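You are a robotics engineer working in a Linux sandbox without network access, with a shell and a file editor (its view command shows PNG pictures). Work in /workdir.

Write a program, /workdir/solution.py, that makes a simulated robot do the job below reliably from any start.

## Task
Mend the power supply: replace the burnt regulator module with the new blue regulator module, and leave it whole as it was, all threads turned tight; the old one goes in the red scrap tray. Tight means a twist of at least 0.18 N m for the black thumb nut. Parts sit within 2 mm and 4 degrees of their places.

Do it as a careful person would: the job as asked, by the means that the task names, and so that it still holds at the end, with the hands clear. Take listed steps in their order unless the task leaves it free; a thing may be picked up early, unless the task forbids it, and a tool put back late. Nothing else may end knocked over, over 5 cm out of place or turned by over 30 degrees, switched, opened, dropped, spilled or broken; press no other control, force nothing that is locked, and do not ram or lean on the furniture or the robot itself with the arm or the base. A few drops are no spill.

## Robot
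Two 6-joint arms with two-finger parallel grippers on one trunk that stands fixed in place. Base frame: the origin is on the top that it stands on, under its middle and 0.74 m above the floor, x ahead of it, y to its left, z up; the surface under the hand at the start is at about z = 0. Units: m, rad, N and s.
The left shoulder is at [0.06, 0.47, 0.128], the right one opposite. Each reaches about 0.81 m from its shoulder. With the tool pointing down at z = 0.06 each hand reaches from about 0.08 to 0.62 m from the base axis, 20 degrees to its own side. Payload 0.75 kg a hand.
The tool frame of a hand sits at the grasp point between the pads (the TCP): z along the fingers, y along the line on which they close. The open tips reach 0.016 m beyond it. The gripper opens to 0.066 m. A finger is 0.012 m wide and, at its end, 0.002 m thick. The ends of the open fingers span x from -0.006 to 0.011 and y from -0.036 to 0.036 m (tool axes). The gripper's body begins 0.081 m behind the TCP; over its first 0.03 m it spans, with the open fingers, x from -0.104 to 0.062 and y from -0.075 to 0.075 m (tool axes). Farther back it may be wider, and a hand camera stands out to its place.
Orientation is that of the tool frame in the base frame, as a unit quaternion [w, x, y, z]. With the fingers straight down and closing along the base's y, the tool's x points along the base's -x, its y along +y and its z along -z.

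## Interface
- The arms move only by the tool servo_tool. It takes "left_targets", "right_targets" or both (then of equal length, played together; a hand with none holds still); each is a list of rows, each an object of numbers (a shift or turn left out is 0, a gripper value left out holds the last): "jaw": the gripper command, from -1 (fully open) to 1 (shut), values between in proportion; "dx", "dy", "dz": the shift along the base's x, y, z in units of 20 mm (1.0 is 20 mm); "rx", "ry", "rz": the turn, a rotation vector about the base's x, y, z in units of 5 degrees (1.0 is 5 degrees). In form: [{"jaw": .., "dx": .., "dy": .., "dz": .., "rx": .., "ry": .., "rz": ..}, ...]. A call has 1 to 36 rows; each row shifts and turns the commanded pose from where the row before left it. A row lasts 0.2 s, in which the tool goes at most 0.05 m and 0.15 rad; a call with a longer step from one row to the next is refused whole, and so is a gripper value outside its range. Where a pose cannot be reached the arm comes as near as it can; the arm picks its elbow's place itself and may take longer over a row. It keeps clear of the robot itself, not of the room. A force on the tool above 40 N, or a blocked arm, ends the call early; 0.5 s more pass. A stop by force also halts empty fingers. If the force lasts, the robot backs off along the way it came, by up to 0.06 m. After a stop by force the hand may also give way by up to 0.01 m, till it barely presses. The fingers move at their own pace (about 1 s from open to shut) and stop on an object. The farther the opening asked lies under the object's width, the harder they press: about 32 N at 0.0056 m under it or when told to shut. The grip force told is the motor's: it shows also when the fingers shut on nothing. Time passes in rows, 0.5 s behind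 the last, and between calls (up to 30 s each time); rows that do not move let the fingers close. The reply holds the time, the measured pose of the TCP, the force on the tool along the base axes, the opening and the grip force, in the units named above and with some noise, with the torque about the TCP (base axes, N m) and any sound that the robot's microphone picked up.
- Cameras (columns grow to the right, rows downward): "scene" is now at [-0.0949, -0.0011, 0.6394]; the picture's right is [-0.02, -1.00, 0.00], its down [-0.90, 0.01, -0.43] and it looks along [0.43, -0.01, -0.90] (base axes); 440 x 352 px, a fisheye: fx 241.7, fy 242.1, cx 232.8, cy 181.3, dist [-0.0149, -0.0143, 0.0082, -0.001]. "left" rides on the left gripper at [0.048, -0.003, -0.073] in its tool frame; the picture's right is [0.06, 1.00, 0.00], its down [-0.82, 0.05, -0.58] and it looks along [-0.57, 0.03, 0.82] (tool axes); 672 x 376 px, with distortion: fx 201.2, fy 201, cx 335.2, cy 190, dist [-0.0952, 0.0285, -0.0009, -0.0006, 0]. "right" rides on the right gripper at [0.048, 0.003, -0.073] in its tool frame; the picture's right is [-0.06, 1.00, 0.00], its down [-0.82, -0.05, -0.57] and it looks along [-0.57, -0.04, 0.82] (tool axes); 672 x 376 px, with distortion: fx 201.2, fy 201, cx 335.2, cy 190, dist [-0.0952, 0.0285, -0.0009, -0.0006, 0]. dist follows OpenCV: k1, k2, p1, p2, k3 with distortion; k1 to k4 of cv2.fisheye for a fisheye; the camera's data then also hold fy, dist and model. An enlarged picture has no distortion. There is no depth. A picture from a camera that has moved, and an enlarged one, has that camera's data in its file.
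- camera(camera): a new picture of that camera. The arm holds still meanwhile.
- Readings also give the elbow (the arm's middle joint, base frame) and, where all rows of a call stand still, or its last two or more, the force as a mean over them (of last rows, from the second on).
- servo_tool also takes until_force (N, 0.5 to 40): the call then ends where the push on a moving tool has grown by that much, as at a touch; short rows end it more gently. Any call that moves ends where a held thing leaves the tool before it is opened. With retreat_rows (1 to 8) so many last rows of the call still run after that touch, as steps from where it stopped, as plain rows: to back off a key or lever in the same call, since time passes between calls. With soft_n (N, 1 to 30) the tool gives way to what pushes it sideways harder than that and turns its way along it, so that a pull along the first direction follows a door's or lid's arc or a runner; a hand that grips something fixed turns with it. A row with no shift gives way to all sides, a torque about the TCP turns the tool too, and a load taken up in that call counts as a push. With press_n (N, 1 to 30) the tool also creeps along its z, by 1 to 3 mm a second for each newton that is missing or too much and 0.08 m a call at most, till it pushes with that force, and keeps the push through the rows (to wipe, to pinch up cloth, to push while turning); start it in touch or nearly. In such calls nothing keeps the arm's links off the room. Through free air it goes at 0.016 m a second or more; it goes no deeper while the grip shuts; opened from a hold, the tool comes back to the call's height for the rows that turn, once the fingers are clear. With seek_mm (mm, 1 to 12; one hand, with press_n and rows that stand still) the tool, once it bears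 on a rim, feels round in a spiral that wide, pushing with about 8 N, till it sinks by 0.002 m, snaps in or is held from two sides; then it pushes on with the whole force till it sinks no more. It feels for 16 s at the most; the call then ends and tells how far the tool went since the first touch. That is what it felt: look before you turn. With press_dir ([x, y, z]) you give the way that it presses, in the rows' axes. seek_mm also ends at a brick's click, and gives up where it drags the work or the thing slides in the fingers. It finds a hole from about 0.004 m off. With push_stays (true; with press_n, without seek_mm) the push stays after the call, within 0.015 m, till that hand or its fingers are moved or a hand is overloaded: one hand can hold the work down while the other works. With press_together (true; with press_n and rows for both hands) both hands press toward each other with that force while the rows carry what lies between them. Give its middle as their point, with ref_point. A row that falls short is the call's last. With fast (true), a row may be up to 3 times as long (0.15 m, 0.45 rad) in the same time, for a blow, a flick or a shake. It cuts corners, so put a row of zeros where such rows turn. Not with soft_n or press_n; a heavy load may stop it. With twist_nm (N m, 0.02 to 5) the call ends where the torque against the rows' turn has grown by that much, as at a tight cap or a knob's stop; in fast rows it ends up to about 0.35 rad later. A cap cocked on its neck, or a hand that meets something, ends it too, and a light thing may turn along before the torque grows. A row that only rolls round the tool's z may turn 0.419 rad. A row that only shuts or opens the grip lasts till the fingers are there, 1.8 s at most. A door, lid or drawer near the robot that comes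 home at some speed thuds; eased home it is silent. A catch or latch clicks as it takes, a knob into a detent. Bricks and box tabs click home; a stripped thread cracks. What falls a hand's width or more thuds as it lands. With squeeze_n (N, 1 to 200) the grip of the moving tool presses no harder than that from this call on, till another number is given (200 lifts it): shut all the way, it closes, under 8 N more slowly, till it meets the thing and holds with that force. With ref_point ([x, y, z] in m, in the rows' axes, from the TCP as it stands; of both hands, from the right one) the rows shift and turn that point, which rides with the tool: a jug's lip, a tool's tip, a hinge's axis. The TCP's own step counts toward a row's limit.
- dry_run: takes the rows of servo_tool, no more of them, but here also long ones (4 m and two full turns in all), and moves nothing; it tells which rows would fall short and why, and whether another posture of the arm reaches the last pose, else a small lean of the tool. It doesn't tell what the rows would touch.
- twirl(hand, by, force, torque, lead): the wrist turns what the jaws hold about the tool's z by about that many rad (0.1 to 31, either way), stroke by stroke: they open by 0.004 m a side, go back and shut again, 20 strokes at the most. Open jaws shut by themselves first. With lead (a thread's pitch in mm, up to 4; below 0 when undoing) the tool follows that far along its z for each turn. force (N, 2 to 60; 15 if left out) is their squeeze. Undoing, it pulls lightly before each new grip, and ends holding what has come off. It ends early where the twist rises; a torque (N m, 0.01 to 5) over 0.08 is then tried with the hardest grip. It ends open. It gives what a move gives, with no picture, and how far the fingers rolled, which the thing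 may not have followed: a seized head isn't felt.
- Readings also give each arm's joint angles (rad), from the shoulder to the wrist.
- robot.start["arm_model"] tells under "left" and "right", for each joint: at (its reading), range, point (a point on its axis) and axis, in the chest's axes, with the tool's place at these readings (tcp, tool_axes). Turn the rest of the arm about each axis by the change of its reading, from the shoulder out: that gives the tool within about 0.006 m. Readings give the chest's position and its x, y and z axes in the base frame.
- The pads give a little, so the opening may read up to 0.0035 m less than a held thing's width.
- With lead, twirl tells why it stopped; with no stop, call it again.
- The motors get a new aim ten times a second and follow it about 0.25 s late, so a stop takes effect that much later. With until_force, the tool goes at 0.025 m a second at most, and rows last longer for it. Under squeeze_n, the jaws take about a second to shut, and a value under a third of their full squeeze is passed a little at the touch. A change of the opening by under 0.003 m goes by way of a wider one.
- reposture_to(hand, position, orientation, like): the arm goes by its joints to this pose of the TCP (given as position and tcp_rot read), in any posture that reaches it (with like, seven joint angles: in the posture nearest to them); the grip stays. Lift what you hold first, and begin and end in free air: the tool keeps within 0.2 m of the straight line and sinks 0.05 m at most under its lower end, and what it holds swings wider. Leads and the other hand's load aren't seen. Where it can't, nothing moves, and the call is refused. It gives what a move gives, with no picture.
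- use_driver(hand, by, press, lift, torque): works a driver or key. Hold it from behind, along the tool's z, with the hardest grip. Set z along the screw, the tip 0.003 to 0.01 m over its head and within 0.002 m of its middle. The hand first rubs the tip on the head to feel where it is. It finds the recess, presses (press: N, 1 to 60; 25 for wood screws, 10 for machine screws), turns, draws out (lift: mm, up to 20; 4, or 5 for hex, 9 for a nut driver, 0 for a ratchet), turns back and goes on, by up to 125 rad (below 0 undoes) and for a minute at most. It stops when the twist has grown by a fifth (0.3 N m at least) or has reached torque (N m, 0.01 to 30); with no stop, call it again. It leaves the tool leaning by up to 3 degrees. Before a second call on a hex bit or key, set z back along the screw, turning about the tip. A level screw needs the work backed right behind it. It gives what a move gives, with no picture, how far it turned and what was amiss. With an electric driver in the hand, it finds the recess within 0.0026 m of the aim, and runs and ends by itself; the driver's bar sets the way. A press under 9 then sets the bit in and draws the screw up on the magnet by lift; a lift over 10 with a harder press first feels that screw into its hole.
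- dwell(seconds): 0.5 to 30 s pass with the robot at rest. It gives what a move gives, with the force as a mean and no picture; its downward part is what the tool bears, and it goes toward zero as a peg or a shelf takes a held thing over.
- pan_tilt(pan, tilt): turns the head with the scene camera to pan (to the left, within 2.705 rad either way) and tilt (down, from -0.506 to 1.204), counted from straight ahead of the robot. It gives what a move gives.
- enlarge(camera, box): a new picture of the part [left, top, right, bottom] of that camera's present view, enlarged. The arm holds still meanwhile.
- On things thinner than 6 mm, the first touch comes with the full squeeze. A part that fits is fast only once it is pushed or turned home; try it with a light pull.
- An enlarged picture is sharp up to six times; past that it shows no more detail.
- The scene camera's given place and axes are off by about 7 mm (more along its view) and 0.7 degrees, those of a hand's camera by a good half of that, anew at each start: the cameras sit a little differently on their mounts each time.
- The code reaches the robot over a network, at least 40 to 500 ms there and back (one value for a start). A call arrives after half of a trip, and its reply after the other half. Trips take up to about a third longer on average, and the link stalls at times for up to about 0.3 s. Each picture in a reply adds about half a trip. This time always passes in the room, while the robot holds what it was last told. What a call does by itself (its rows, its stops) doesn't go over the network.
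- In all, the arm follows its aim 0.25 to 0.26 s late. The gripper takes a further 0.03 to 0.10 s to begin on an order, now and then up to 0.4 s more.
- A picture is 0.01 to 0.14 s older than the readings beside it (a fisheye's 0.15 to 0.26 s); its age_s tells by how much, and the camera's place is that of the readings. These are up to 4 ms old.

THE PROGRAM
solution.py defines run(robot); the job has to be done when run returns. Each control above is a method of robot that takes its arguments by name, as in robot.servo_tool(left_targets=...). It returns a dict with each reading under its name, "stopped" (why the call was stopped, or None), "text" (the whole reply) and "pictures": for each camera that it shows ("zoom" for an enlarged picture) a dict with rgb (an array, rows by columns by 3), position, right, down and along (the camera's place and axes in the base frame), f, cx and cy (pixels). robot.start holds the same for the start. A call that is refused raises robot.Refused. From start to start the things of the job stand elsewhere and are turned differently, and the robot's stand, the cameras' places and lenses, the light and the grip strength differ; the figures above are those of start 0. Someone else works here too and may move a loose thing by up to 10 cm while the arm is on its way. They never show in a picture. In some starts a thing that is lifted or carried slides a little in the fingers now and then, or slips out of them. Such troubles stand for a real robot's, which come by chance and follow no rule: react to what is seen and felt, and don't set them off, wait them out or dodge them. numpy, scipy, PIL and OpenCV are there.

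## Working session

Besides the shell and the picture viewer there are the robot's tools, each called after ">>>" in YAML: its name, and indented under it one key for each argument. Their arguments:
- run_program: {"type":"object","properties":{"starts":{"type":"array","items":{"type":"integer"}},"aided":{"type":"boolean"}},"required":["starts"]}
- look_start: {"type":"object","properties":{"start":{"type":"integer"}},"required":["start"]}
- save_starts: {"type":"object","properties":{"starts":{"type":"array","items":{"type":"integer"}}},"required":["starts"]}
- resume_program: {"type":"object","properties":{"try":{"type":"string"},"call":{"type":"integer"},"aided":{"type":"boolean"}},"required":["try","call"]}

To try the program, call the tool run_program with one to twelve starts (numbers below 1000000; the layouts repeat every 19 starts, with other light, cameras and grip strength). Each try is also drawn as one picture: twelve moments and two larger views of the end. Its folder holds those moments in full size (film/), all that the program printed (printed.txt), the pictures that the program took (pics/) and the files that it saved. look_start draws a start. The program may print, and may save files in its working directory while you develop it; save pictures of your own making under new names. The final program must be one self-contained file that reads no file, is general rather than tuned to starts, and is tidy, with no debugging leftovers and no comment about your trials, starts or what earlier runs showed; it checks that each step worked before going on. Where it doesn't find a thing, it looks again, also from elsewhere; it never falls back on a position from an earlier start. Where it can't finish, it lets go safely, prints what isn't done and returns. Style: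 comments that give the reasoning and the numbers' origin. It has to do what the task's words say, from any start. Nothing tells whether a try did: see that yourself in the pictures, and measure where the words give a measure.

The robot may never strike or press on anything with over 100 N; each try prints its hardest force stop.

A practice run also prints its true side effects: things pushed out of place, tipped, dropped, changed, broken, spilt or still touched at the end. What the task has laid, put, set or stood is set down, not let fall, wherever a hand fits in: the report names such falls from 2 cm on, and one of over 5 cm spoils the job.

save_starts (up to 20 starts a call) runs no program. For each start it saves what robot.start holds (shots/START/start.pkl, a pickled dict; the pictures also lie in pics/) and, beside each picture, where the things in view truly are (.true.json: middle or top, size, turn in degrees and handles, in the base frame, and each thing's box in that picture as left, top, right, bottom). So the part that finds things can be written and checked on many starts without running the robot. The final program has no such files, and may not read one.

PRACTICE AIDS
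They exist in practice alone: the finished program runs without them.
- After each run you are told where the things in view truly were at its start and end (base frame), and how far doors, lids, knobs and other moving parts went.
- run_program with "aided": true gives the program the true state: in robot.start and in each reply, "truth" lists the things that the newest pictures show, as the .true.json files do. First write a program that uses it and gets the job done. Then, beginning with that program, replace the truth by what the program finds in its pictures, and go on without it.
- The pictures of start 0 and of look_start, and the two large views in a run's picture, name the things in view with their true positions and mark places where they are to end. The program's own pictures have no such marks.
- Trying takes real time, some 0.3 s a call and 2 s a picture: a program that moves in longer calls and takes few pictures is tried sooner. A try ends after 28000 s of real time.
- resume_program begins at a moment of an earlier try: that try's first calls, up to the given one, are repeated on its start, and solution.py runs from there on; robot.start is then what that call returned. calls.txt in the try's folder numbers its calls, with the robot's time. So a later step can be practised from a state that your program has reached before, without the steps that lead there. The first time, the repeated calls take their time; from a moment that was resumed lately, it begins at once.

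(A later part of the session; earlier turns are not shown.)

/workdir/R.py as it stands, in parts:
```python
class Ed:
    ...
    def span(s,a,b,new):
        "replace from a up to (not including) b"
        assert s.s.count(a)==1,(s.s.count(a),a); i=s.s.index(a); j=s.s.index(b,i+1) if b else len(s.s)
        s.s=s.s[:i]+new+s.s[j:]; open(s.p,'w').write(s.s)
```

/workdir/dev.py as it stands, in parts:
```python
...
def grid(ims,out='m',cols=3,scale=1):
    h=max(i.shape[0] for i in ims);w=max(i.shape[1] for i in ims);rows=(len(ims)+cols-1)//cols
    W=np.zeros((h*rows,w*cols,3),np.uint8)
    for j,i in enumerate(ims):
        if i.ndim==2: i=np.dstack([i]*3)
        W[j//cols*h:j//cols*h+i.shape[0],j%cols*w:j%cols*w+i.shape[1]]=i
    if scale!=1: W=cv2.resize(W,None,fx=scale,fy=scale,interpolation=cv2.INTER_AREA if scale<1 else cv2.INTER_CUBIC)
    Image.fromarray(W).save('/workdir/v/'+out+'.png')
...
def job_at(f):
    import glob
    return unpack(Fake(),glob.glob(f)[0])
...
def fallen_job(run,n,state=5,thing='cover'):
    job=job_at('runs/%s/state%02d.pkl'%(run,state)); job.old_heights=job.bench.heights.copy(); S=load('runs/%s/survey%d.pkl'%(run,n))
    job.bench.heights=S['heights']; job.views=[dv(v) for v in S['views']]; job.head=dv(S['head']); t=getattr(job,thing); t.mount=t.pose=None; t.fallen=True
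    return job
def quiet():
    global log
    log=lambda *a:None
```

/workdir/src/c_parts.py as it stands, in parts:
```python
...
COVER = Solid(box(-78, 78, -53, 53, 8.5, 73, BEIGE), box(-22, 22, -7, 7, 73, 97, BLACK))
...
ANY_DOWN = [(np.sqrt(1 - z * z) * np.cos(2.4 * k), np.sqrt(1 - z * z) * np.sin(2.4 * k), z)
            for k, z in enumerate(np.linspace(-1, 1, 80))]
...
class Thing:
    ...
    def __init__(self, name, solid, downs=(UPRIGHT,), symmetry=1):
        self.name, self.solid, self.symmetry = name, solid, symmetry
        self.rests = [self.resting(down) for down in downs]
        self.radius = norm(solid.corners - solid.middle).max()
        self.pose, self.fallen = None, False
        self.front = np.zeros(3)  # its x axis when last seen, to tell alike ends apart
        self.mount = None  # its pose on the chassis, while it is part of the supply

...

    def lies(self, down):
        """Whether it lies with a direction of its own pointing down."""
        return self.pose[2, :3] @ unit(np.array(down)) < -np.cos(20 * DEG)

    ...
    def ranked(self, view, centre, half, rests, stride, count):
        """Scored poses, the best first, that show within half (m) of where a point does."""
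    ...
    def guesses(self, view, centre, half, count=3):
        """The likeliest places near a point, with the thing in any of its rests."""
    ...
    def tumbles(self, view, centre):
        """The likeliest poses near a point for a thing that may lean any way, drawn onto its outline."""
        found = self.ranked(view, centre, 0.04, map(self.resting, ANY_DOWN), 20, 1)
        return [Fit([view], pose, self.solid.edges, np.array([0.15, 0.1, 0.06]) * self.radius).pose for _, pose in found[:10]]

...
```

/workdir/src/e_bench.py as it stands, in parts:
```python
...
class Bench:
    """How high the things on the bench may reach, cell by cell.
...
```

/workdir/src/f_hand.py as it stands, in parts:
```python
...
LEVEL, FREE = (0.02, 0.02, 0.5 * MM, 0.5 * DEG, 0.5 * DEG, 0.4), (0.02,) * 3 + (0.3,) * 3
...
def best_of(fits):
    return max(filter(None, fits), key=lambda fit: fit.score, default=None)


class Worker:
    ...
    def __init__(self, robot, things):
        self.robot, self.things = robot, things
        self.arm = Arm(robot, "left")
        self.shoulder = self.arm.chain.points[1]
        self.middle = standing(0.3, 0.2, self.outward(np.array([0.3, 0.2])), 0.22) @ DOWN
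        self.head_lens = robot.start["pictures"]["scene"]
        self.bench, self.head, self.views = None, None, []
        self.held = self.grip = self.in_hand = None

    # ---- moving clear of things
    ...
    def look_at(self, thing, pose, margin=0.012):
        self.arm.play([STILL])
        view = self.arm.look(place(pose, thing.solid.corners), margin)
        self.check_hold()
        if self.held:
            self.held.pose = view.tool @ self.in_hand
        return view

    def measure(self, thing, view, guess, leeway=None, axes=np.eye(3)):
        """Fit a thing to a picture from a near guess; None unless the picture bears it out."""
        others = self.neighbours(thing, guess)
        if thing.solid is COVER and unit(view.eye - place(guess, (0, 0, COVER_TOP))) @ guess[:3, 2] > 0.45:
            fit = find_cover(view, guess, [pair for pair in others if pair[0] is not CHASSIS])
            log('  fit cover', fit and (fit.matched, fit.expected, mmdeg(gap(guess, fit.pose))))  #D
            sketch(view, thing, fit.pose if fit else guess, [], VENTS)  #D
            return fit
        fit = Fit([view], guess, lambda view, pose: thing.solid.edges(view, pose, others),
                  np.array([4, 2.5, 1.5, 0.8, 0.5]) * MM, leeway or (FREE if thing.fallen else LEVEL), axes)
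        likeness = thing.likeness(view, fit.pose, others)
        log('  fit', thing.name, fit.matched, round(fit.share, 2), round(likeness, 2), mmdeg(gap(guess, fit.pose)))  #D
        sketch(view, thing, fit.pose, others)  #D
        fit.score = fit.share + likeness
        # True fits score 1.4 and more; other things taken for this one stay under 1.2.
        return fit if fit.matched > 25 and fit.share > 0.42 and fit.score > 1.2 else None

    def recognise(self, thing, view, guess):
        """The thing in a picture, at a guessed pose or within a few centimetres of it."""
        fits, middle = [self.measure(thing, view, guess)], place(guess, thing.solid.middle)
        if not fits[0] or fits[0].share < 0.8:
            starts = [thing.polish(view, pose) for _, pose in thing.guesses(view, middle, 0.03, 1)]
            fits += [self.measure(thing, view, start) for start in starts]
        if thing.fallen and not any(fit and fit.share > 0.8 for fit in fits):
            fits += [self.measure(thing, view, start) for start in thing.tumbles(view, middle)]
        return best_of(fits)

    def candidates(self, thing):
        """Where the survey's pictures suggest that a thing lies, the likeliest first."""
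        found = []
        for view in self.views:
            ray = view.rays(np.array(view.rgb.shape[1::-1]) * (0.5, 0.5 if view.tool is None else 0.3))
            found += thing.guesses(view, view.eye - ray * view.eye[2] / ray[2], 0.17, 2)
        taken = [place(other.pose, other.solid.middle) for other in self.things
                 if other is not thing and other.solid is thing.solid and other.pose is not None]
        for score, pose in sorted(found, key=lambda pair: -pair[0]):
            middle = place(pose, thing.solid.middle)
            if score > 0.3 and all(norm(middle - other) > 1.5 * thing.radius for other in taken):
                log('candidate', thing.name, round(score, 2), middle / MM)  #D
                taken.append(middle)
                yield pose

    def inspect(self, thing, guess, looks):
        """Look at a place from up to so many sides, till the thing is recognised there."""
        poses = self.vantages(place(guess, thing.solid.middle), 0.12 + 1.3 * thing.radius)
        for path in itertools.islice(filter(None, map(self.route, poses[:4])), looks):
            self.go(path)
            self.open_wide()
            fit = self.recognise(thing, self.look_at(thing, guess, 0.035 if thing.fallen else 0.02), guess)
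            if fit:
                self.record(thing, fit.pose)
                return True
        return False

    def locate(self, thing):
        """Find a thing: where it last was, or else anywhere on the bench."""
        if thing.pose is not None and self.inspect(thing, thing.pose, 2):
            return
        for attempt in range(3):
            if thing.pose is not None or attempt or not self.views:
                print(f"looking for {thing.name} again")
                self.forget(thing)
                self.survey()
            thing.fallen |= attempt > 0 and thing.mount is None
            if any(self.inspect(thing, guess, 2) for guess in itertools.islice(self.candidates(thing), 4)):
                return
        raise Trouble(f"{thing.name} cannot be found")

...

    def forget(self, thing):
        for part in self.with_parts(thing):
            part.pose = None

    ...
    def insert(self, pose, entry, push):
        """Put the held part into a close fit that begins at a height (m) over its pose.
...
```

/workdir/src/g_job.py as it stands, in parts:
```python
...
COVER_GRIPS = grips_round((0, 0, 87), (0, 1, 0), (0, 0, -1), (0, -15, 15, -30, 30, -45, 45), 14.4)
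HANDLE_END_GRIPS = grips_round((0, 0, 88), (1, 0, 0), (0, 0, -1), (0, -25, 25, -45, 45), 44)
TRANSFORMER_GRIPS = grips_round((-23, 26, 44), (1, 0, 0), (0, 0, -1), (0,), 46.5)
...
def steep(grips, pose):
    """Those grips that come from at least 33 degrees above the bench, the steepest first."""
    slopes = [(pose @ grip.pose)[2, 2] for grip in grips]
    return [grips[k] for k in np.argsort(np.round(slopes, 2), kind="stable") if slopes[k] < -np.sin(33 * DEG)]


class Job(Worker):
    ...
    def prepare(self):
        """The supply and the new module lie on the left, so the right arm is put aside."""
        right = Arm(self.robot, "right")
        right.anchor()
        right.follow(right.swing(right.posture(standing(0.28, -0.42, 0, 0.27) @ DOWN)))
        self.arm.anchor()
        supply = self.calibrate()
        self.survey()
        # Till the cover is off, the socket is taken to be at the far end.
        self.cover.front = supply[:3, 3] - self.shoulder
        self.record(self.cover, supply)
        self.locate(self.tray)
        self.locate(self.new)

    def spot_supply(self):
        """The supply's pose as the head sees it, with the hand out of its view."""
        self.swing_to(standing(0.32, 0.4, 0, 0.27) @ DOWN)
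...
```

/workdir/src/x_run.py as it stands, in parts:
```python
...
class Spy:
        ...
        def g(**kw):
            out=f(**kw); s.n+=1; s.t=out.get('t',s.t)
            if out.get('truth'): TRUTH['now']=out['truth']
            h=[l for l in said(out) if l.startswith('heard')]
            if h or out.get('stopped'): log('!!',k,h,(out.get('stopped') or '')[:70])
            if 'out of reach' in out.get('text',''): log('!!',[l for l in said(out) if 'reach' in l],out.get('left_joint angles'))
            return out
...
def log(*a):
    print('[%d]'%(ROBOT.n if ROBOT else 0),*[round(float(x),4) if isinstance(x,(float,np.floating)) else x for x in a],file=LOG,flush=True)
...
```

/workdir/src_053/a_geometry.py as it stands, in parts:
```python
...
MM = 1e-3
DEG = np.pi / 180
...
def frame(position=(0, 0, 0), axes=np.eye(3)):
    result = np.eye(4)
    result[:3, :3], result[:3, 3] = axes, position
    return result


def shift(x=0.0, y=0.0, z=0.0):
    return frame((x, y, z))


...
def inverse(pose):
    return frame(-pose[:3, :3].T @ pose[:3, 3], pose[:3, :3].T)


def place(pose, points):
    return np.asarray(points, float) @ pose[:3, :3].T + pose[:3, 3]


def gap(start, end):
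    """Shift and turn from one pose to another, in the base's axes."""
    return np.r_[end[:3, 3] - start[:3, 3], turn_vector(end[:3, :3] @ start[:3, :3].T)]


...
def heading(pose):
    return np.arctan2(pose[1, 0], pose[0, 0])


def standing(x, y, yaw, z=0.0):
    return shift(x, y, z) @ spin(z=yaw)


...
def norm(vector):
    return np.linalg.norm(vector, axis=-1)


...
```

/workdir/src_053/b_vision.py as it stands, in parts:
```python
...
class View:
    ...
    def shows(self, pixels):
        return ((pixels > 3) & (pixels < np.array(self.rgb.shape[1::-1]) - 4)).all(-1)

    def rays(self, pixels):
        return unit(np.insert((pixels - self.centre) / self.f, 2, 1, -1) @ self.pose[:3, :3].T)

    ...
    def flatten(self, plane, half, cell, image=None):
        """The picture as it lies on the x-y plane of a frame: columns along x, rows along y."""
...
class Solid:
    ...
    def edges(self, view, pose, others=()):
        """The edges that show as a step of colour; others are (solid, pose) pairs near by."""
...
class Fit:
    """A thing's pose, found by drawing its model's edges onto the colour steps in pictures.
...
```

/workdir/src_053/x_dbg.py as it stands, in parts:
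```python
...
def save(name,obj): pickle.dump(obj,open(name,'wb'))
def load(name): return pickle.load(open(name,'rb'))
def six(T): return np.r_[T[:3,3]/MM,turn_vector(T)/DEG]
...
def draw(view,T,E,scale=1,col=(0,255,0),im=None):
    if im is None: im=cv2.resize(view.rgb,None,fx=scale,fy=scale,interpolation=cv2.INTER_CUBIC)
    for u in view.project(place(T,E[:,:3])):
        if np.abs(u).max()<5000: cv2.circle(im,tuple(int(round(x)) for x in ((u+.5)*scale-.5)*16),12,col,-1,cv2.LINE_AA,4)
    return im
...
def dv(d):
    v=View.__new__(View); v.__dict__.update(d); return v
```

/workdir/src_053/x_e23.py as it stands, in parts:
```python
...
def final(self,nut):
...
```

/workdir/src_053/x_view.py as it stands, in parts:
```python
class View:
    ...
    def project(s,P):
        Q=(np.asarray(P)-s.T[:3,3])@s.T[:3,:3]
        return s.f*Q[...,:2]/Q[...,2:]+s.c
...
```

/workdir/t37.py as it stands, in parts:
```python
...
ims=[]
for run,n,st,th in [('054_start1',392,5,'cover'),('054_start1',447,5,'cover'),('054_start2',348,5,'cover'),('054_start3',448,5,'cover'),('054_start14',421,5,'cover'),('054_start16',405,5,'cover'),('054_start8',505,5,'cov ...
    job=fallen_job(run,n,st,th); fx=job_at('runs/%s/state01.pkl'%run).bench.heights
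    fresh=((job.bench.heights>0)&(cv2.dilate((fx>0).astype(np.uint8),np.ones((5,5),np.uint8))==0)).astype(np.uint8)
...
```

View /workdir/v/m.png

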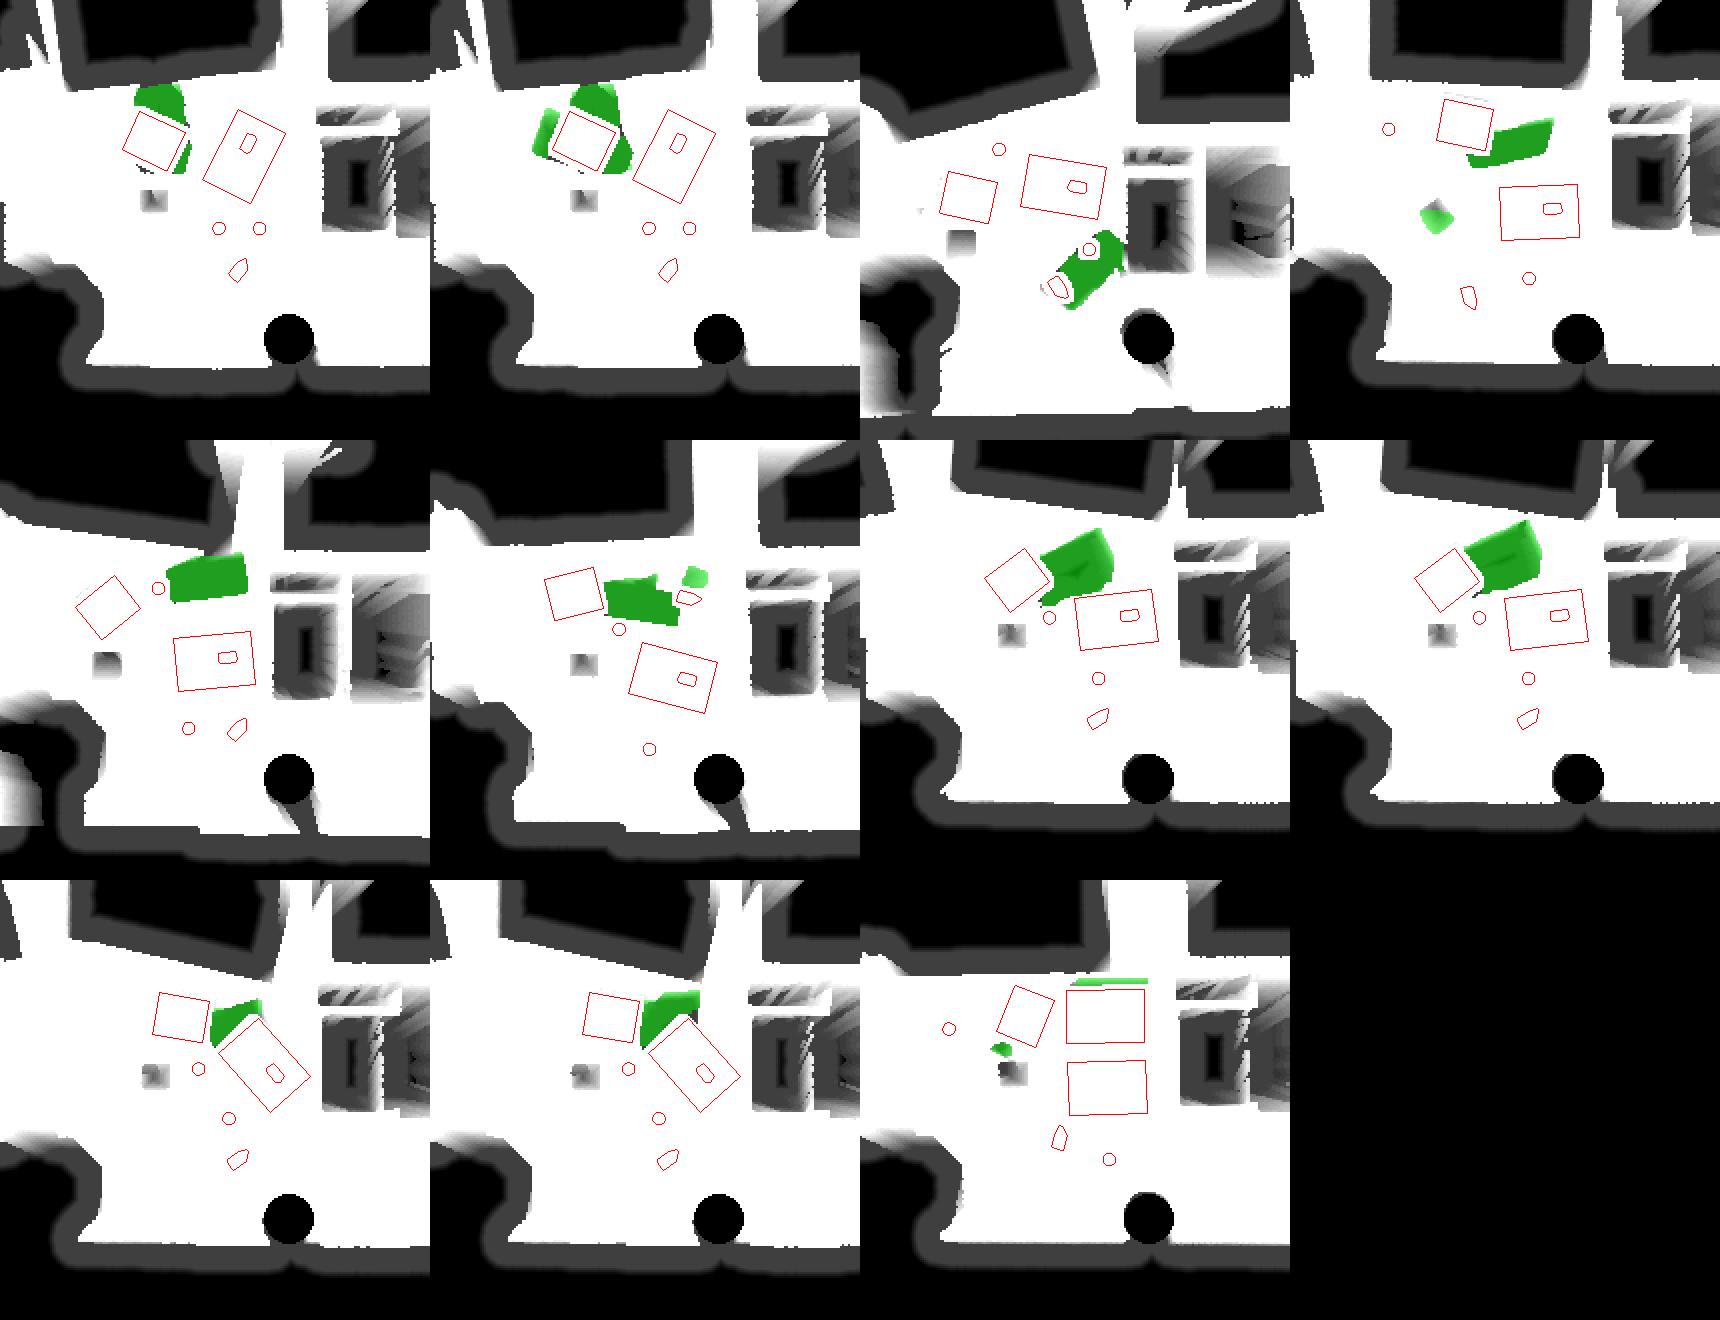

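```bash
cd /workdir
for s in 2 3 14 16; do echo "## $s"; grep -a -B2 "truth the cover" runs/054_start$s/log.txt | awk -F'[][]' '$2>330' | grep -a "fit the cover\|truth the cover" | head -4 | cut -c1-170; done; sed -n 100,236p src/b_vision.py
```

```text
## 2
[351]   fit the cover 93 0.63 0.74 [ 0.84  1.17 -1.33 -2.74  1.68 -1.56]
[351]   fit the cover 58 0.29 0.64 [ 0.57 -0.31 -0.54 -0.19 -0.01  0.12]
[351]    truth the cover [459.02 -38.82 137.4 ] off [ 326.02 -147.82   73.4 ] yaw -43.0
[390]   fit the cover 97 0.31 0.72 [ 1.04  1.87  1.29 -3.57  4.11 -1.09]
## 3
[396]    truth the cover [253.43  84.46  52.84] off [-0.57 -2.54 -0.16] yaw -85.0
[400]    truth the cover [253.17  84.54  52.51] off [-0.83 -2.46 -0.49] yaw -85.0
[408]    truth the cover [251.44  85.32 147.06] off [ 0.44 -1.68  0.06] yaw -85.0
[583]   fit the cover 71 0.22 0.45 [-0.72  0.19  0.08 -0.3   0.64  0.25]
## 14
[360]    truth the cover [232.38 154.52  52.56] off [-12.62  -5.48  -0.44] yaw -82.0
[364]    truth the cover [232.3  154.88  52.53] off [-12.7   -5.12  -0.47] yaw -82.0
[381]    truth the cover [231.88 157.69 150.59] off [-12.12  -4.31  -0.41] yaw -82.0
[430]   fit the cover 31 0.22 0.62 [-2.21 -2.35 -1.23 -1.63  1.62  0.61]
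## 16
[352]    truth the cover [199.04  94.38  52.83] off [-9.96  1.38 -0.17] yaw -104.0
[356]    truth the cover [199.22  94.98  52.63] off [-9.78  1.98 -0.37] yaw -104.0
[365]    truth the cover [198.09  96.61 145.4 ] off [-10.91   1.61   0.4 ] yaw -104.0
[482]   fit the cover 23 0.39 0.52 [ 0.04  0.35  0.5   2.5  -0.27 -0.54]


def box(x0, x1, y0, y1, z0, z1, colour):
    return prism([(x0, y0), (x1, y0), (x1, y1), (x0, y1)], z0, z1, colour)


def rod(a, b, radius, low, high, colour, sides=16, axis=2):
    angles = np.arange(sides) * 2 * np.pi / sides
    return prism(np.c_[a + radius * np.sin(angles), b + radius * np.cos(angles)], low, high, colour, axis)


class Solid:
    """A thing's shape and colours, as convex parts that rays can be cast at."""

    def __init__(self, *parts, spacing=2.3 * MM):
        planes, colours, samples, self.firsts = [], [], [], []
        for bottom, top, colour in parts:
            middle = (bottom.mean(0) + top.mean(0)) / 2
            sides = list(zip(bottom, np.roll(bottom, -1, 0), top, np.roll(top, -1, 0)))
            self.firsts.append(len(planes))
            for a, b, c, *_ in [bottom, top] + sides:
                normal = unit(np.cross(b - a, c - a) * 1e6)
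                normal *= np.sign(normal @ (a - middle))
                planes.append([*normal, normal @ a])
                colours.append(colour)
            for a, b, c, d in sides:
                samples += [edge(*ends, (0, 0, 0), spacing=spacing)[:, :6] for ends in ((a, b), (c, d), (a, c))
                            if norm(ends[0] - ends[1]) > 0.5 * MM]
        self.parts, self.planes, self.colours = parts, np.array(planes, np.float32), np.array(colours, float)
        self.owners = np.searchsorted(self.firsts, np.arange(len(planes)), "right") - 1
        self.samples = np.vstack(samples)
        self.corners = np.vstack([np.vstack(part[:2]) for part in parts])
        self.middle = (self.corners.min(0) + self.corners.max(0)) / 2

    def cast(self, pose, eye, rays):
        """How far each ray (base frame) goes till it hits, and the colour there, lit from above."""
        normals = self.planes[:, :3]
        slope = (rays @ pose[:3, :3]).astype(np.float32) @ normals.T + np.float32(1e-12)
        reach = (self.planes[:, 3] - normals @ place(inverse(pose), eye).astype(np.float32)) / slope
        entering = np.where(slope < 0, reach, -np.inf)
        near = np.maximum.reduceat(entering, self.firsts, 1)
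        far = np.minimum.reduceat(np.where(slope > 0, reach, np.inf), self.firsts, 1)
        depths = np.where((near < far) & (near > 0), near, np.inf)
        depth = depths.min(1)
        face = ((entering == depth[:, None]) & (self.owners == depths.argmin(1)[:, None])).argmax(1)
        light = 0.55 + 0.45 * np.maximum(normals[face] @ pose[2, :3], -0.5)
        return depth, np.where(np.isfinite(depth)[:, None], self.colours[face] * light[:, None], TABLE)

    def edges(self, view, pose, others=()):
        """The edges that show as a step of colour; others are (solid, pose) pairs near by."""
        points, along = place(pose, self.samples[:, :3]), self.samples[:, 3:] @ pose[:3, :3].T
        keep = np.flatnonzero(view.shows(view.project(points)) & ~behind_fingers(view, points))
        sight = points[keep] - view.eye
        distance, across = norm(sight), unit(np.cross(sight, along[keep]))
        step = across * np.maximum(0.2 * MM, 1.5 * distance / view.f)[:, None]
        rays = unit(np.r_[sight + step, sight - step])
        depth, colour = draw_on(view.eye, rays, [(self, pose), *others])
        change = np.subtract(*np.split(tone(colour), 2))
        shown = np.abs(np.minimum(*np.split(depth, 2)) - distance) < MM + 4 * norm(step)
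        shown &= (norm(change) > 0.3) & (norm(np.cross(unit(sight), along[keep])) > 0.3)
        return np.c_[self.samples[keep], across @ pose[:3, :3], change][shown]


def draw_on(eye, rays, solids):
    """The depth and colour that rays meet among some (solid, pose) pairs."""
    depths, colours = map(np.array, zip(*(solid.cast(pose, eye, rays) for solid, pose in solids)))
    return depths.min(0), colours[depths.argmin(0), np.arange(len(rays))]


def find_steps(view, image, edges, reach):
    """Colour steps across each sample (given in the base frame), within reach pixels of it."""
    pixels = view.project(edges[:, :3])
    along = unit(view.project(edges[:, :3] + 1e-4 * edges[:, 3:6]) - pixels)
    across = np.c_[-along[:, 1], along[:, 0]]
    inward = view.project(edges[:, :3] + 1e-4 * edges[:, 6:9]) - pixels
    across *= np.where((inward * across).sum(1) < 0, -1, 1)[:, None]
    stride = max(1.0, reach / 10)
    count = int(np.ceil(reach / stride)) + 2
    offsets = np.arange(-count, count + 1) * stride
    profile = 0
    for side in (-1.5, 0, 1.5):
        grid = pixels[:, None] + offsets[:, None] * across[:, None] + side * stride * along[:, None]
        grid = grid.astype(np.float32)
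        profile += cv2.remap(image, grid[..., 0], grid[..., 1], cv2.INTER_LINEAR,
                             borderMode=cv2.BORDER_REPLICATE) / 3
    slope = profile[:, 2:] - profile[:, :-2]
    wanted = edges[:, 9:]
    score = np.where(wanted.any(1)[:, None], np.einsum("nkc,nc->nk", slope, unit(wanted)), norm(slope))
    before, at, after = score[:, :-2], score[:, 1:-1], score[:, 2:]
    peak = (at >= before) & (at > after) & (at > 0.04) & view.shows(pixels)[:, None]
    where = offsets[2:-2] + stride * 0.5 * (before - after) / np.minimum(before - 2 * at + after, -1e-6)
    return pixels, across, np.where(peak, where, 0), np.where(peak, np.minimum(at / 0.25, 1), 0)


class Fit:
    """A thing's pose, found by drawing its model's edges onto the colour steps in pictures.

    model(view, pose) gives the edges that should show. The search narrows through the given
    reaches (m); leeway (m and rad, along the given axes) ties the pose softly to the guess.
    """

    def __init__(self, views, guess, model, reaches, leeway=(0.02,) * 3 + (0.2,) * 3, axes=np.eye(3)):
        turned = np.kron(np.eye(2), axes.T @ guess[:3, :3])
        pose, tie = guess, turned.T @ np.diag(1 / np.square(leeway)) @ turned
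        for reach in reaches:
            found = []
            for view in views:
                edges = model(view, pose)
                if len(edges):
                    span = max(2.5, reach * view.f / norm(place(pose, edges[:, :3].mean(0)) - view.eye))
                    image = cv2.GaussianBlur(tone(view.rgb), (0, 0), max(0.7, span / 10))
                    found.append((view, edges, span, *find_steps(view, image, moved(pose, edges), span)))
            for narrowing in (1.5, 2.5, 4, 5):
                self.stiffness, pull = np.zeros((6, 6)), np.zeros(6)
                self.matched = self.expected = 0
                for view, edges, span, pixels, across, where, strength in found:
                    width = max(0.6, span / narrowing)
                    local = (place(pose, edges[:, :3]) - view.eye) @ view.pose[:3, :3]
                    now = view.f * local[:, :2] / local[:, 2:] + view.centre
                    misses = where - ((now - pixels) * across).sum(1)[:, None]
                    weights = strength / (1 + (misses / width) ** 2) ** 2
                    best = np.arange(len(edges)), weights.argmax(1)
                    miss, weight = misses[best], weights[best]
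                    slope = view.f / local[:, 2:] * np.c_[across, -(across * local[:, :2]).sum(1) / local[:, 2]]
                    slope = slope @ view.pose[:3, :3].T @ pose[:3, :3]
                    slope = np.c_[slope, np.cross(edges[:, :3], slope)] / width
                    self.stiffness += slope.T @ (slope * weight[:, None])
                    pull += slope.T @ (weight * miss) / width
                    self.matched += int(((np.abs(miss) < 0.7 * span) & (strength[best] > 0.2)).sum())
                    self.expected += int(view.shows(pixels).sum())
                # Neighbouring samples err alike, so together they count as ten at the most.
                back, hold = inverse(pose) @ guess, tie * max(1, self.matched / 10)
                pull += hold @ np.r_[back[:3, 3], turn_vector(back)]
                pose = pose @ nudge(np.linalg.solve(self.stiffness + hold, pull))
        self.pose, self.views = pose, views
        self.share = self.matched / max(self.expected, 1)
```

```bash
cd /workdir; cat > /tmp/e.py <<'E'
import sys; sys.path.insert(0,'/workdir'); from R import Ed
r=Ed('e_bench')
r('''    def forget(self, thing):
        """Take a thing''','''    def patches(self, earlier):
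        """The areas and middles of the patches that were bare mat on an earlier map."""
        fresh = (self.heights > 0) & (cv2.dilate(earlier, np.ones((5, 5), np.uint8)) == 0)
        fresh = cv2.morphologyEx(fresh.astype(np.uint8), cv2.MORPH_OPEN, np.ones((3, 3), np.uint8))
        _, _, stats, middles = cv2.connectedComponentsWithStats(fresh)
        return [(cells * self.CELL ** 2, self.CORNER + self.CELL * np.r_[middle[::-1], 0])
                for cells, middle in zip(stats[1:, cv2.CC_STAT_AREA], middles[1:])]

    def forget(self, thing):
        """Take a thing''')
r=Ed('c_parts')
r('''    def lies(self, down):''','''    def nearest_rest(self, pose, eye):
        """The pose of rest on the mat that looks the most like a pose to an eye."""
        rest = max(self.rests, key=lambda rest: rest[2, :3] @ pose[2, :3])
        sight = place(pose, self.solid.middle) - eye
        x, y, _ = eye + sight * (place(rest, self.solid.middle)[2] - eye[2]) / sight[2]
        return standing(x, y, heading(pose @ inverse(rest))) @ rest

    def lies(self, down):''')
r('''        found = self.ranked(view, centre, 0.04, map(self.resting, ANY_DOWN), 20, 1)''','''        found = self.ranked(view, centre, self.doubt, map(self.resting, ANY_DOWN), 20, 1)''')
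r('''        self.pose, self.fallen = None, False
''','''        self.doubt = 0.02 + 0.4 * self.radius  # how far it may lie from the middle of its patch on the map
        self.pose, self.fallen = None, False
''')
r=Ed('f_hand')
r('''        self.bench, self.head, self.views = None, None, []
''','''        self.bench, self.head, self.views = None, None, []
        self.fixtures = None  # the first map, without the things of the job
''')
r('''        fit = Fit([view], guess, lambda view, pose: thing.solid.edges(view, pose, others),
                  np.array([4, 2.5, 1.5, 0.8, 0.5]) * MM, leeway or (FREE if thing.fallen else LEVEL), axes)''','''        leaning = thing.fallen and np.abs(gap(guess, thing.nearest_rest(guess, view.eye)) / LEVEL)[2:5].max() > 4
        fit = Fit([view], guess, lambda view, pose: thing.solid.edges(view, pose, others),
                  np.array([4, 2.5, 1.5, 0.8, 0.5]) * MM, leeway or (FREE if leaning else LEVEL), axes)''')
r('''        fit.score = fit.share + likeness
        # True fits score 1.4 and more; other things taken for this one stay under 1.2.
        return fit if fit.matched > 25 and fit.share > 0.42 and fit.score > 1.2 else None''','''        # True fits score 1.4 and more; other things taken for this one stay under 1.2. They come
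        # nearer to a thing that is free to lean, and most of all to the cover's plain sides.
        fit.score = fit.share + likeness - (0.4 if thing.solid is COVER else 0.15 * leaning)
        return fit if fit.matched > 25 and fit.share > 0.42 and fit.score > 1.2 else None''')
r('''thing.guesses(view, middle, 0.03, 1)]''','''thing.guesses(view, middle, thing.doubt, 1)]''')
r('''            fits += [self.measure(thing, view, start) for start in thing.tumbles(view, middle)]
''','''            fits += [self.measure(thing, view, start) for start in thing.tumbles(view, middle)]
        if thing.fallen and any(fits):
            fits.append(self.measure(thing, view, thing.nearest_rest(best_of(fits).pose, view.eye)))
''')
r.span('''    def candidates(self, thing):''','''    def inspect(self, thing, guess, looks):''','''    def candidates(self, thing):
        """Where the survey suggests that a thing lies, the likeliest first."""
        if self.fixtures is not None:
            area = 1.2 * thing.radius ** 2  # about what each of the things covers
            patches = sorted(self.bench.patches(self.fixtures), key=lambda patch: abs(np.log(patch[0] / area)))
            middles = [middle for _, middle in patches[:3]]
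            if thing.fallen:  # it may also lie in or on one of the large things
                middles += [other.pose[:3, 3] * (1, 1, 0) for other in self.things
                            if other.pose is not None and other.radius > 0.06]
            yield from (frame(middle) @ thing.rests[0] for middle in middles)
        found = []
        for view in self.views:
            ray = view.rays(np.array(view.rgb.shape[1::-1]) * (0.5, 0.5 if view.tool is None else 0.3))
            found += thing.guesses(view, view.eye - ray * view.eye[2] / ray[2], 0.17, 2)
        taken = [place(other.pose, other.solid.middle) for other in self.things
                 if other is not thing and other.solid is thing.solid and other.pose is not None]
        for score, pose in sorted(found, key=lambda pair: -pair[0]):
            middle = place(pose, thing.solid.middle)
            if score > 0.3 and all(norm(middle - other) > 1.5 * thing.radius for other in taken):
                log('candidate', thing.name, round(score, 2), middle / MM)  #D
                taken.append(middle)
                yield pose

''')
r('''self.look_at(thing, guess, 0.035 if thing.fallen else 0.02), guess)''','''self.look_at(thing, guess, thing.doubt if thing.pose is None else 0.02), guess)''')
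r('''itertools.islice(self.candidates(thing), 4)):''','''itertools.islice(self.candidates(thing), 7)):''')
r=Ed('g_job')
r('''(0, -25, 25, -45, 45), 44)''','''(0, -25, 25, -45, 45, -65, 65), 44)''')
r('''    """Those grips that come from at least 33 degrees above the bench, the steepest first."""
    slopes = [(pose @ grip.pose)[2, 2] for grip in grips]
    return [grips[k] for k in np.argsort(np.round(slopes, 2), kind="stable") if slopes[k] < -np.sin(33 * DEG)]''','''    """Those grips that come from 33 degrees above the bench or more (20 well above it), the steepest first."""
    slopes, heights = np.reshape([(pose @ grip.pose)[2, 2:] for grip in grips], (-1, 2)).T
    limits = -np.sin(np.where(heights > 0.05, 20, 33) * DEG)
    return [grips[k] for k in np.argsort(np.round(slopes, 2), kind="stable") if slopes[k] < limits[k]]''')
r('''        self.locate(self.new)

''','''        self.locate(self.new)
        self.fixtures = self.bench.heights.copy()

''')
E
python3 /tmp/e.py; cat R.py; grep -n "def heading" -A4 src/a_geometry.py; for s in 2 3 14 16; do ls runs/054_start$s/v0*.pkl | awk -F/ '{printf "%s ", substr($3,2,4)}' | tr ' ' '\n' | awk '$1>340' | tr '\n' ' '; echo; done
```

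```text
class Ed:
    def __init__(s,f): s.p='/workdir/src/'+f+'.py'; s.s=open(s.p).read()
    def __call__(s,a,b):
        assert a and s.s.count(a)==1,(s.s.count(a),a)
        s.s=s.s.replace(a,b); open(s.p,'w').write(s.s)
    def span(s,a,b,new):
        "replace from a up to (not including) b"
        assert s.s.count(a)==1,(s.s.count(a),a); i=s.s.index(a); j=s.s.index(b,i+1) if b else len(s.s)
        s.s=s.s[:i]+new+s.s[j:]; open(s.p,'w').write(s.s)
62:def heading(pose):
63-    return np.arctan2(pose[1, 0], pose[0, 0])
64-
65-
66-def standing(x, y, yaw, z=0.0):
0351 0390 0429 0432 0435 0438 
0346 0353 0361 0377 0380 0393 0396 0400 0408 0451 0454 0457 0460 0463 0466 0505 0508 0511 0514 0517 0520 0559 0562 0565 0568 0571 0574 0577 0580 0583 0586 0589 0628 0631 0634 0637 0640 0643 0682 0685 0688 0691 0694 0697 0736 0739 0742 0745 0748 0751 0790 0793 0796 0799 0802 0805 0808 0811 0814 
0341 0345 0357 0360 0364 0381 0424 0427 0430 0469 0472 0475 0478 0481 0484 0487 0490 
0349 0352 0356 0365 0408 0411 0415 0419 0423 0426 0465 0468 0471 0475 0479 0482 0485 0488 0491 0494 
```

```bash
cd /workdir; cat > t38.py <<'E'
from dev import *
import time
quiet()
ims=[]
for run,n,st,th,vs in [('054_start2',348,5,'cover',(351,390,429,432,435,438)),('054_start3',448,5,'cover',(451,454,457,460,463,466)),('054_start14',421,5,'cover',(481,484)),('054_start16',405,5,'cover',(482,485))]:
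    job=fallen_job(run,n,st,th); job.fixtures=job_at('runs/%s/state01.pkl'%run).bench.heights
    t=getattr(job,th); g=next(job.candidates(t)); best=None
    V=[dv(load('runs/%s/v%04d.pkl'%(run,k))['view']) for k in vs]+job.views
    m=place(g,t.solid.middle); V=[v for v in V if v.shows(v.project(place(g,t.solid.corners))).mean()>.7 and ((m-v.eye)@v.pose[:3,2])>0]
    V.sort(key=lambda v:-v.f/norm(m-v.eye))
    for v in V[:3]:
        t0=time.time(); f=job.recognise(t,v,g); print(run,round(v.f/norm(m-v.eye)),f and (round(f.share,2),round(f.score,2),six(f.pose),f.pose[2,:3]),round(time.time()-t0,1))
        if f: ims.append(draw(v,f.pose,t.solid.edges(v,f.pose),col=(255,0,0))); best=best or f
    if best: save('data/side_%s.pkl'%run,best.pose)
grid(ims,cols=3,scale=.8)
E
python3 t38.py
```

```text
054_start2 1284 (0.84, np.float32(1.21), array([ 74.7 , 121.37,  69.05,  31.95, 102.88,  98.2 ]), array([-0.13,  0.99,  0.  ])) 6.1
054_start2 1029 (0.88, np.float32(1.23), array([110.83,  97.57,  63.2 ,  29.97, 100.15,  98.96]), array([-0.15,  0.99,  0.05])) 5.8
054_start2 763 (0.84, np.float32(1.21), array([119.45,  90.44,  63.54,  33.11, 105.49,  94.1 ]), array([-0.15,  0.99, -0.06])) 5.8
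054_start3 1072 None 5.4
054_start3 1054 None 7.4
054_start3 1017 (0.77, np.float32(1.22), array([337.38, 129.43,  64.44,  64.06,  72.2 ,  88.68]), array([0.13, 0.99, 0.1 ])) 6.3
054_start14 1197 None 7.0
054_start14 1054 None 5.5
054_start14 1006 None 6.1
054_start16 1249 (0.96, np.float32(1.39), array([303.28, 159.  ,  53.74,  73.25,  63.07,  63.05]), array([ 0.,  1., -0.])) 7.9
054_start16 1175 (0.96, np.float32(1.35), array([303.35, 158.39,  53.14,  73.97,  62.27,  64.1 ]), array([0.02, 1.  , 0.  ])) 8.1
054_start16 1095 None 6.7
```

View /workdir/v/m.png

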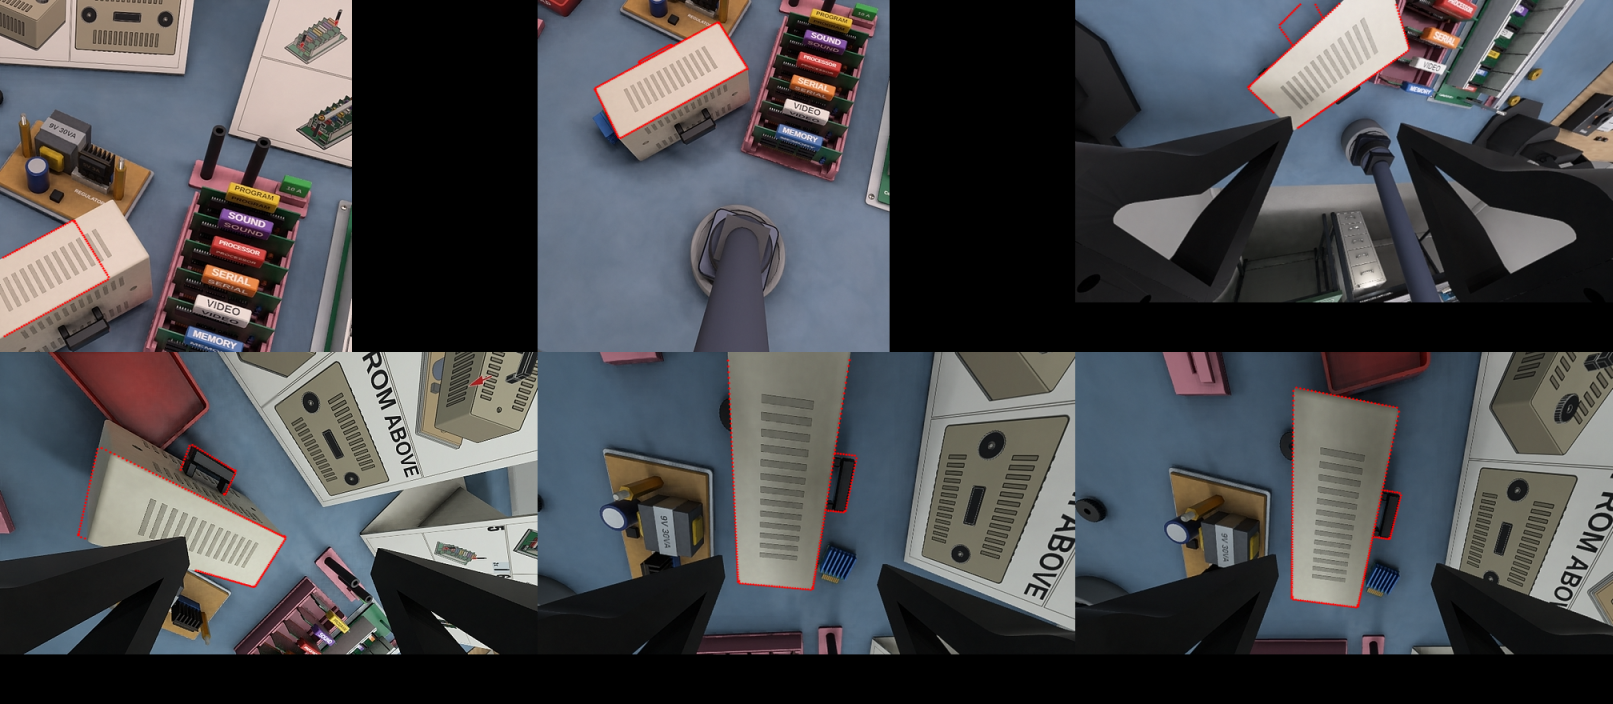

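```bash
cd /workdir; cat > t39.py <<'E'
from dev import *
quiet()
P=load('data/side_054_start16.pkl'); ims=[]
for k in (482,485):
    v=dv(load('runs/054_start16/v%04d.pkl'%k)['view'])
    plane=P@shift(0,53*MM,40*MM)@frame(axes=np.array([[1,0,0],[0,0,1],[0,-1,0]]).T@np.eye(3))
    plane=P@frame((0,53*MM,40*MM),np.c_[(1,0,0),(0,0,1),(0,-1,0)])
    f=v.flatten(plane,(.09,.045),.25*MM); f=np.asarray(f); ims.append(f.astype(np.uint8)); g=f.astype(float).mean(2)
    row=g[180-20:180+20].mean(0); d=row<np.median(row[100:620])-8; e=np.flatnonzero(np.diff(d.astype(int))); print((e+.5-360)*.25)
    col=g[:,360-4:360+5].mean(1); d=col<np.percentile(col[70:290],80)-8; e=np.flatnonzero(np.diff(d.astype(int))); print((e+.5-180)*.25+40)
grid(ims,cols=2)
E
python3 t39.py; sed -n 36,92p src/b_vision.py
```

```text
[-78.38 -48.62 -47.88 -40.62 -39.62 -35.12 -34.88 -32.62 -31.62 -27.62 -23.62 -19.62 -15.38 -11.62  -7.38  -3.88   0.62   4.38   8.62  12.38  16.62  20.38  24.62  28.38
  32.62  36.38  40.62  44.38  48.62  66.38]
[ 8.62 26.38]
[-78.38 -40.62 -40.12 -32.62 -31.88 -24.62 -23.88 -16.62 -15.88  -8.62  -7.62  -3.62   0.38   4.38   8.38  12.38  16.62  20.38  24.62  28.38  32.62  36.12  40.88  44.12
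  48.88  49.38  49.88  61.38  63.62  72.38]
[ 8.88 26.38]

    def beside_mat(self):
        """The picture's tints less the mat's, whatever the light and the camera; NaN on the fingers."""
        image, hidden = tint(cv2.GaussianBlur(self.rgb, (0, 0), 0.7)), finger_mask(self)
        bluish = (image[..., 1] > 0.13) & (image[..., 1] < 0.5) & (image[..., 0] > 3.8) & ~hidden
        image -= np.median(image[bluish], 0) if bluish.mean() > 0.02 else tint(TABLE)
        image[hidden] = np.nan
        return image

    def flatten(self, plane, half, cell, image=None):
        """The picture as it lies on the x-y plane of a frame: columns along x, rows along y."""
        x, y = np.meshgrid(*(np.arange(-round(h / cell), round(h / cell) + 1) * cell for h in half))
        pixels = self.project(place(plane, np.dstack([x, y, 0 * x]))).astype(np.float32)
        image = self.rgb if image is None else image
        blur = 0.4 * cell * self.f / norm(plane[:3, 3] - self.eye)
        if blur > 0.5:
            image = cv2.GaussianBlur(image, (0, 0), blur)
        return cv2.remap(image, pixels[..., 0], pixels[..., 1], cv2.INTER_LINEAR)


# A model of a thing's edges is an array with a row for each sample: its point, the edge's
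# direction, the direction to the inner side, and the step in log colour towards that side
# (zeros: any step).
DARKER, LIGHTER, ANY = (-1, -1, -1), (1, 1, 1), (0, 0, 0)


def edge(start, end, inward, step=ANY, spacing=2 * MM):
    start, end = np.array(start, float), np.array(end, float)
    length = norm(end - start)
    count = max(1, round(length / spacing))
    trim = min(0.6 * MM / length, 0.2)  # corners are blurred
    parts = trim + (1 - 2 * trim) * (np.arange(count) + 0.5) / count
    rest = np.tile([*unit(end - start), *inward, *step], (count, 1))
    return np.c_[start + parts[:, None] * (end - start), rest]


def outline(corners, step=ANY, spacing=2 * MM):
    corners = np.array(corners, float)
    middle = corners.mean(0)
    return np.vstack([edge(a, b, unit(middle - (a + b) / 2), step, spacing)
                      for a, b in zip(corners, np.roll(corners, -1, 0))])


def rectangle(x0, x1, y0, y1, z):
    return np.array([[x0, y0, z], [x1, y0, z], [x1, y1, z], [x0, y1, z]])


def ring(centre, radius, step=ANY, count=24):
    angles = np.arange(count) * 2 * np.pi / count
    out = np.c_[np.cos(angles), np.sin(angles), 0 * angles]
    return np.c_[centre + radius * out, np.cross([0, 0, 1], out), -out, np.tile(step, (count, 1))]


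def moved(pose, edges):
    axes = pose[:3, :3].T
    return np.c_[place(pose, edges[:, :3]), edges[:, 3:6] @ axes, edges[:, 6:9] @ axes, edges[:, 9:]]
```

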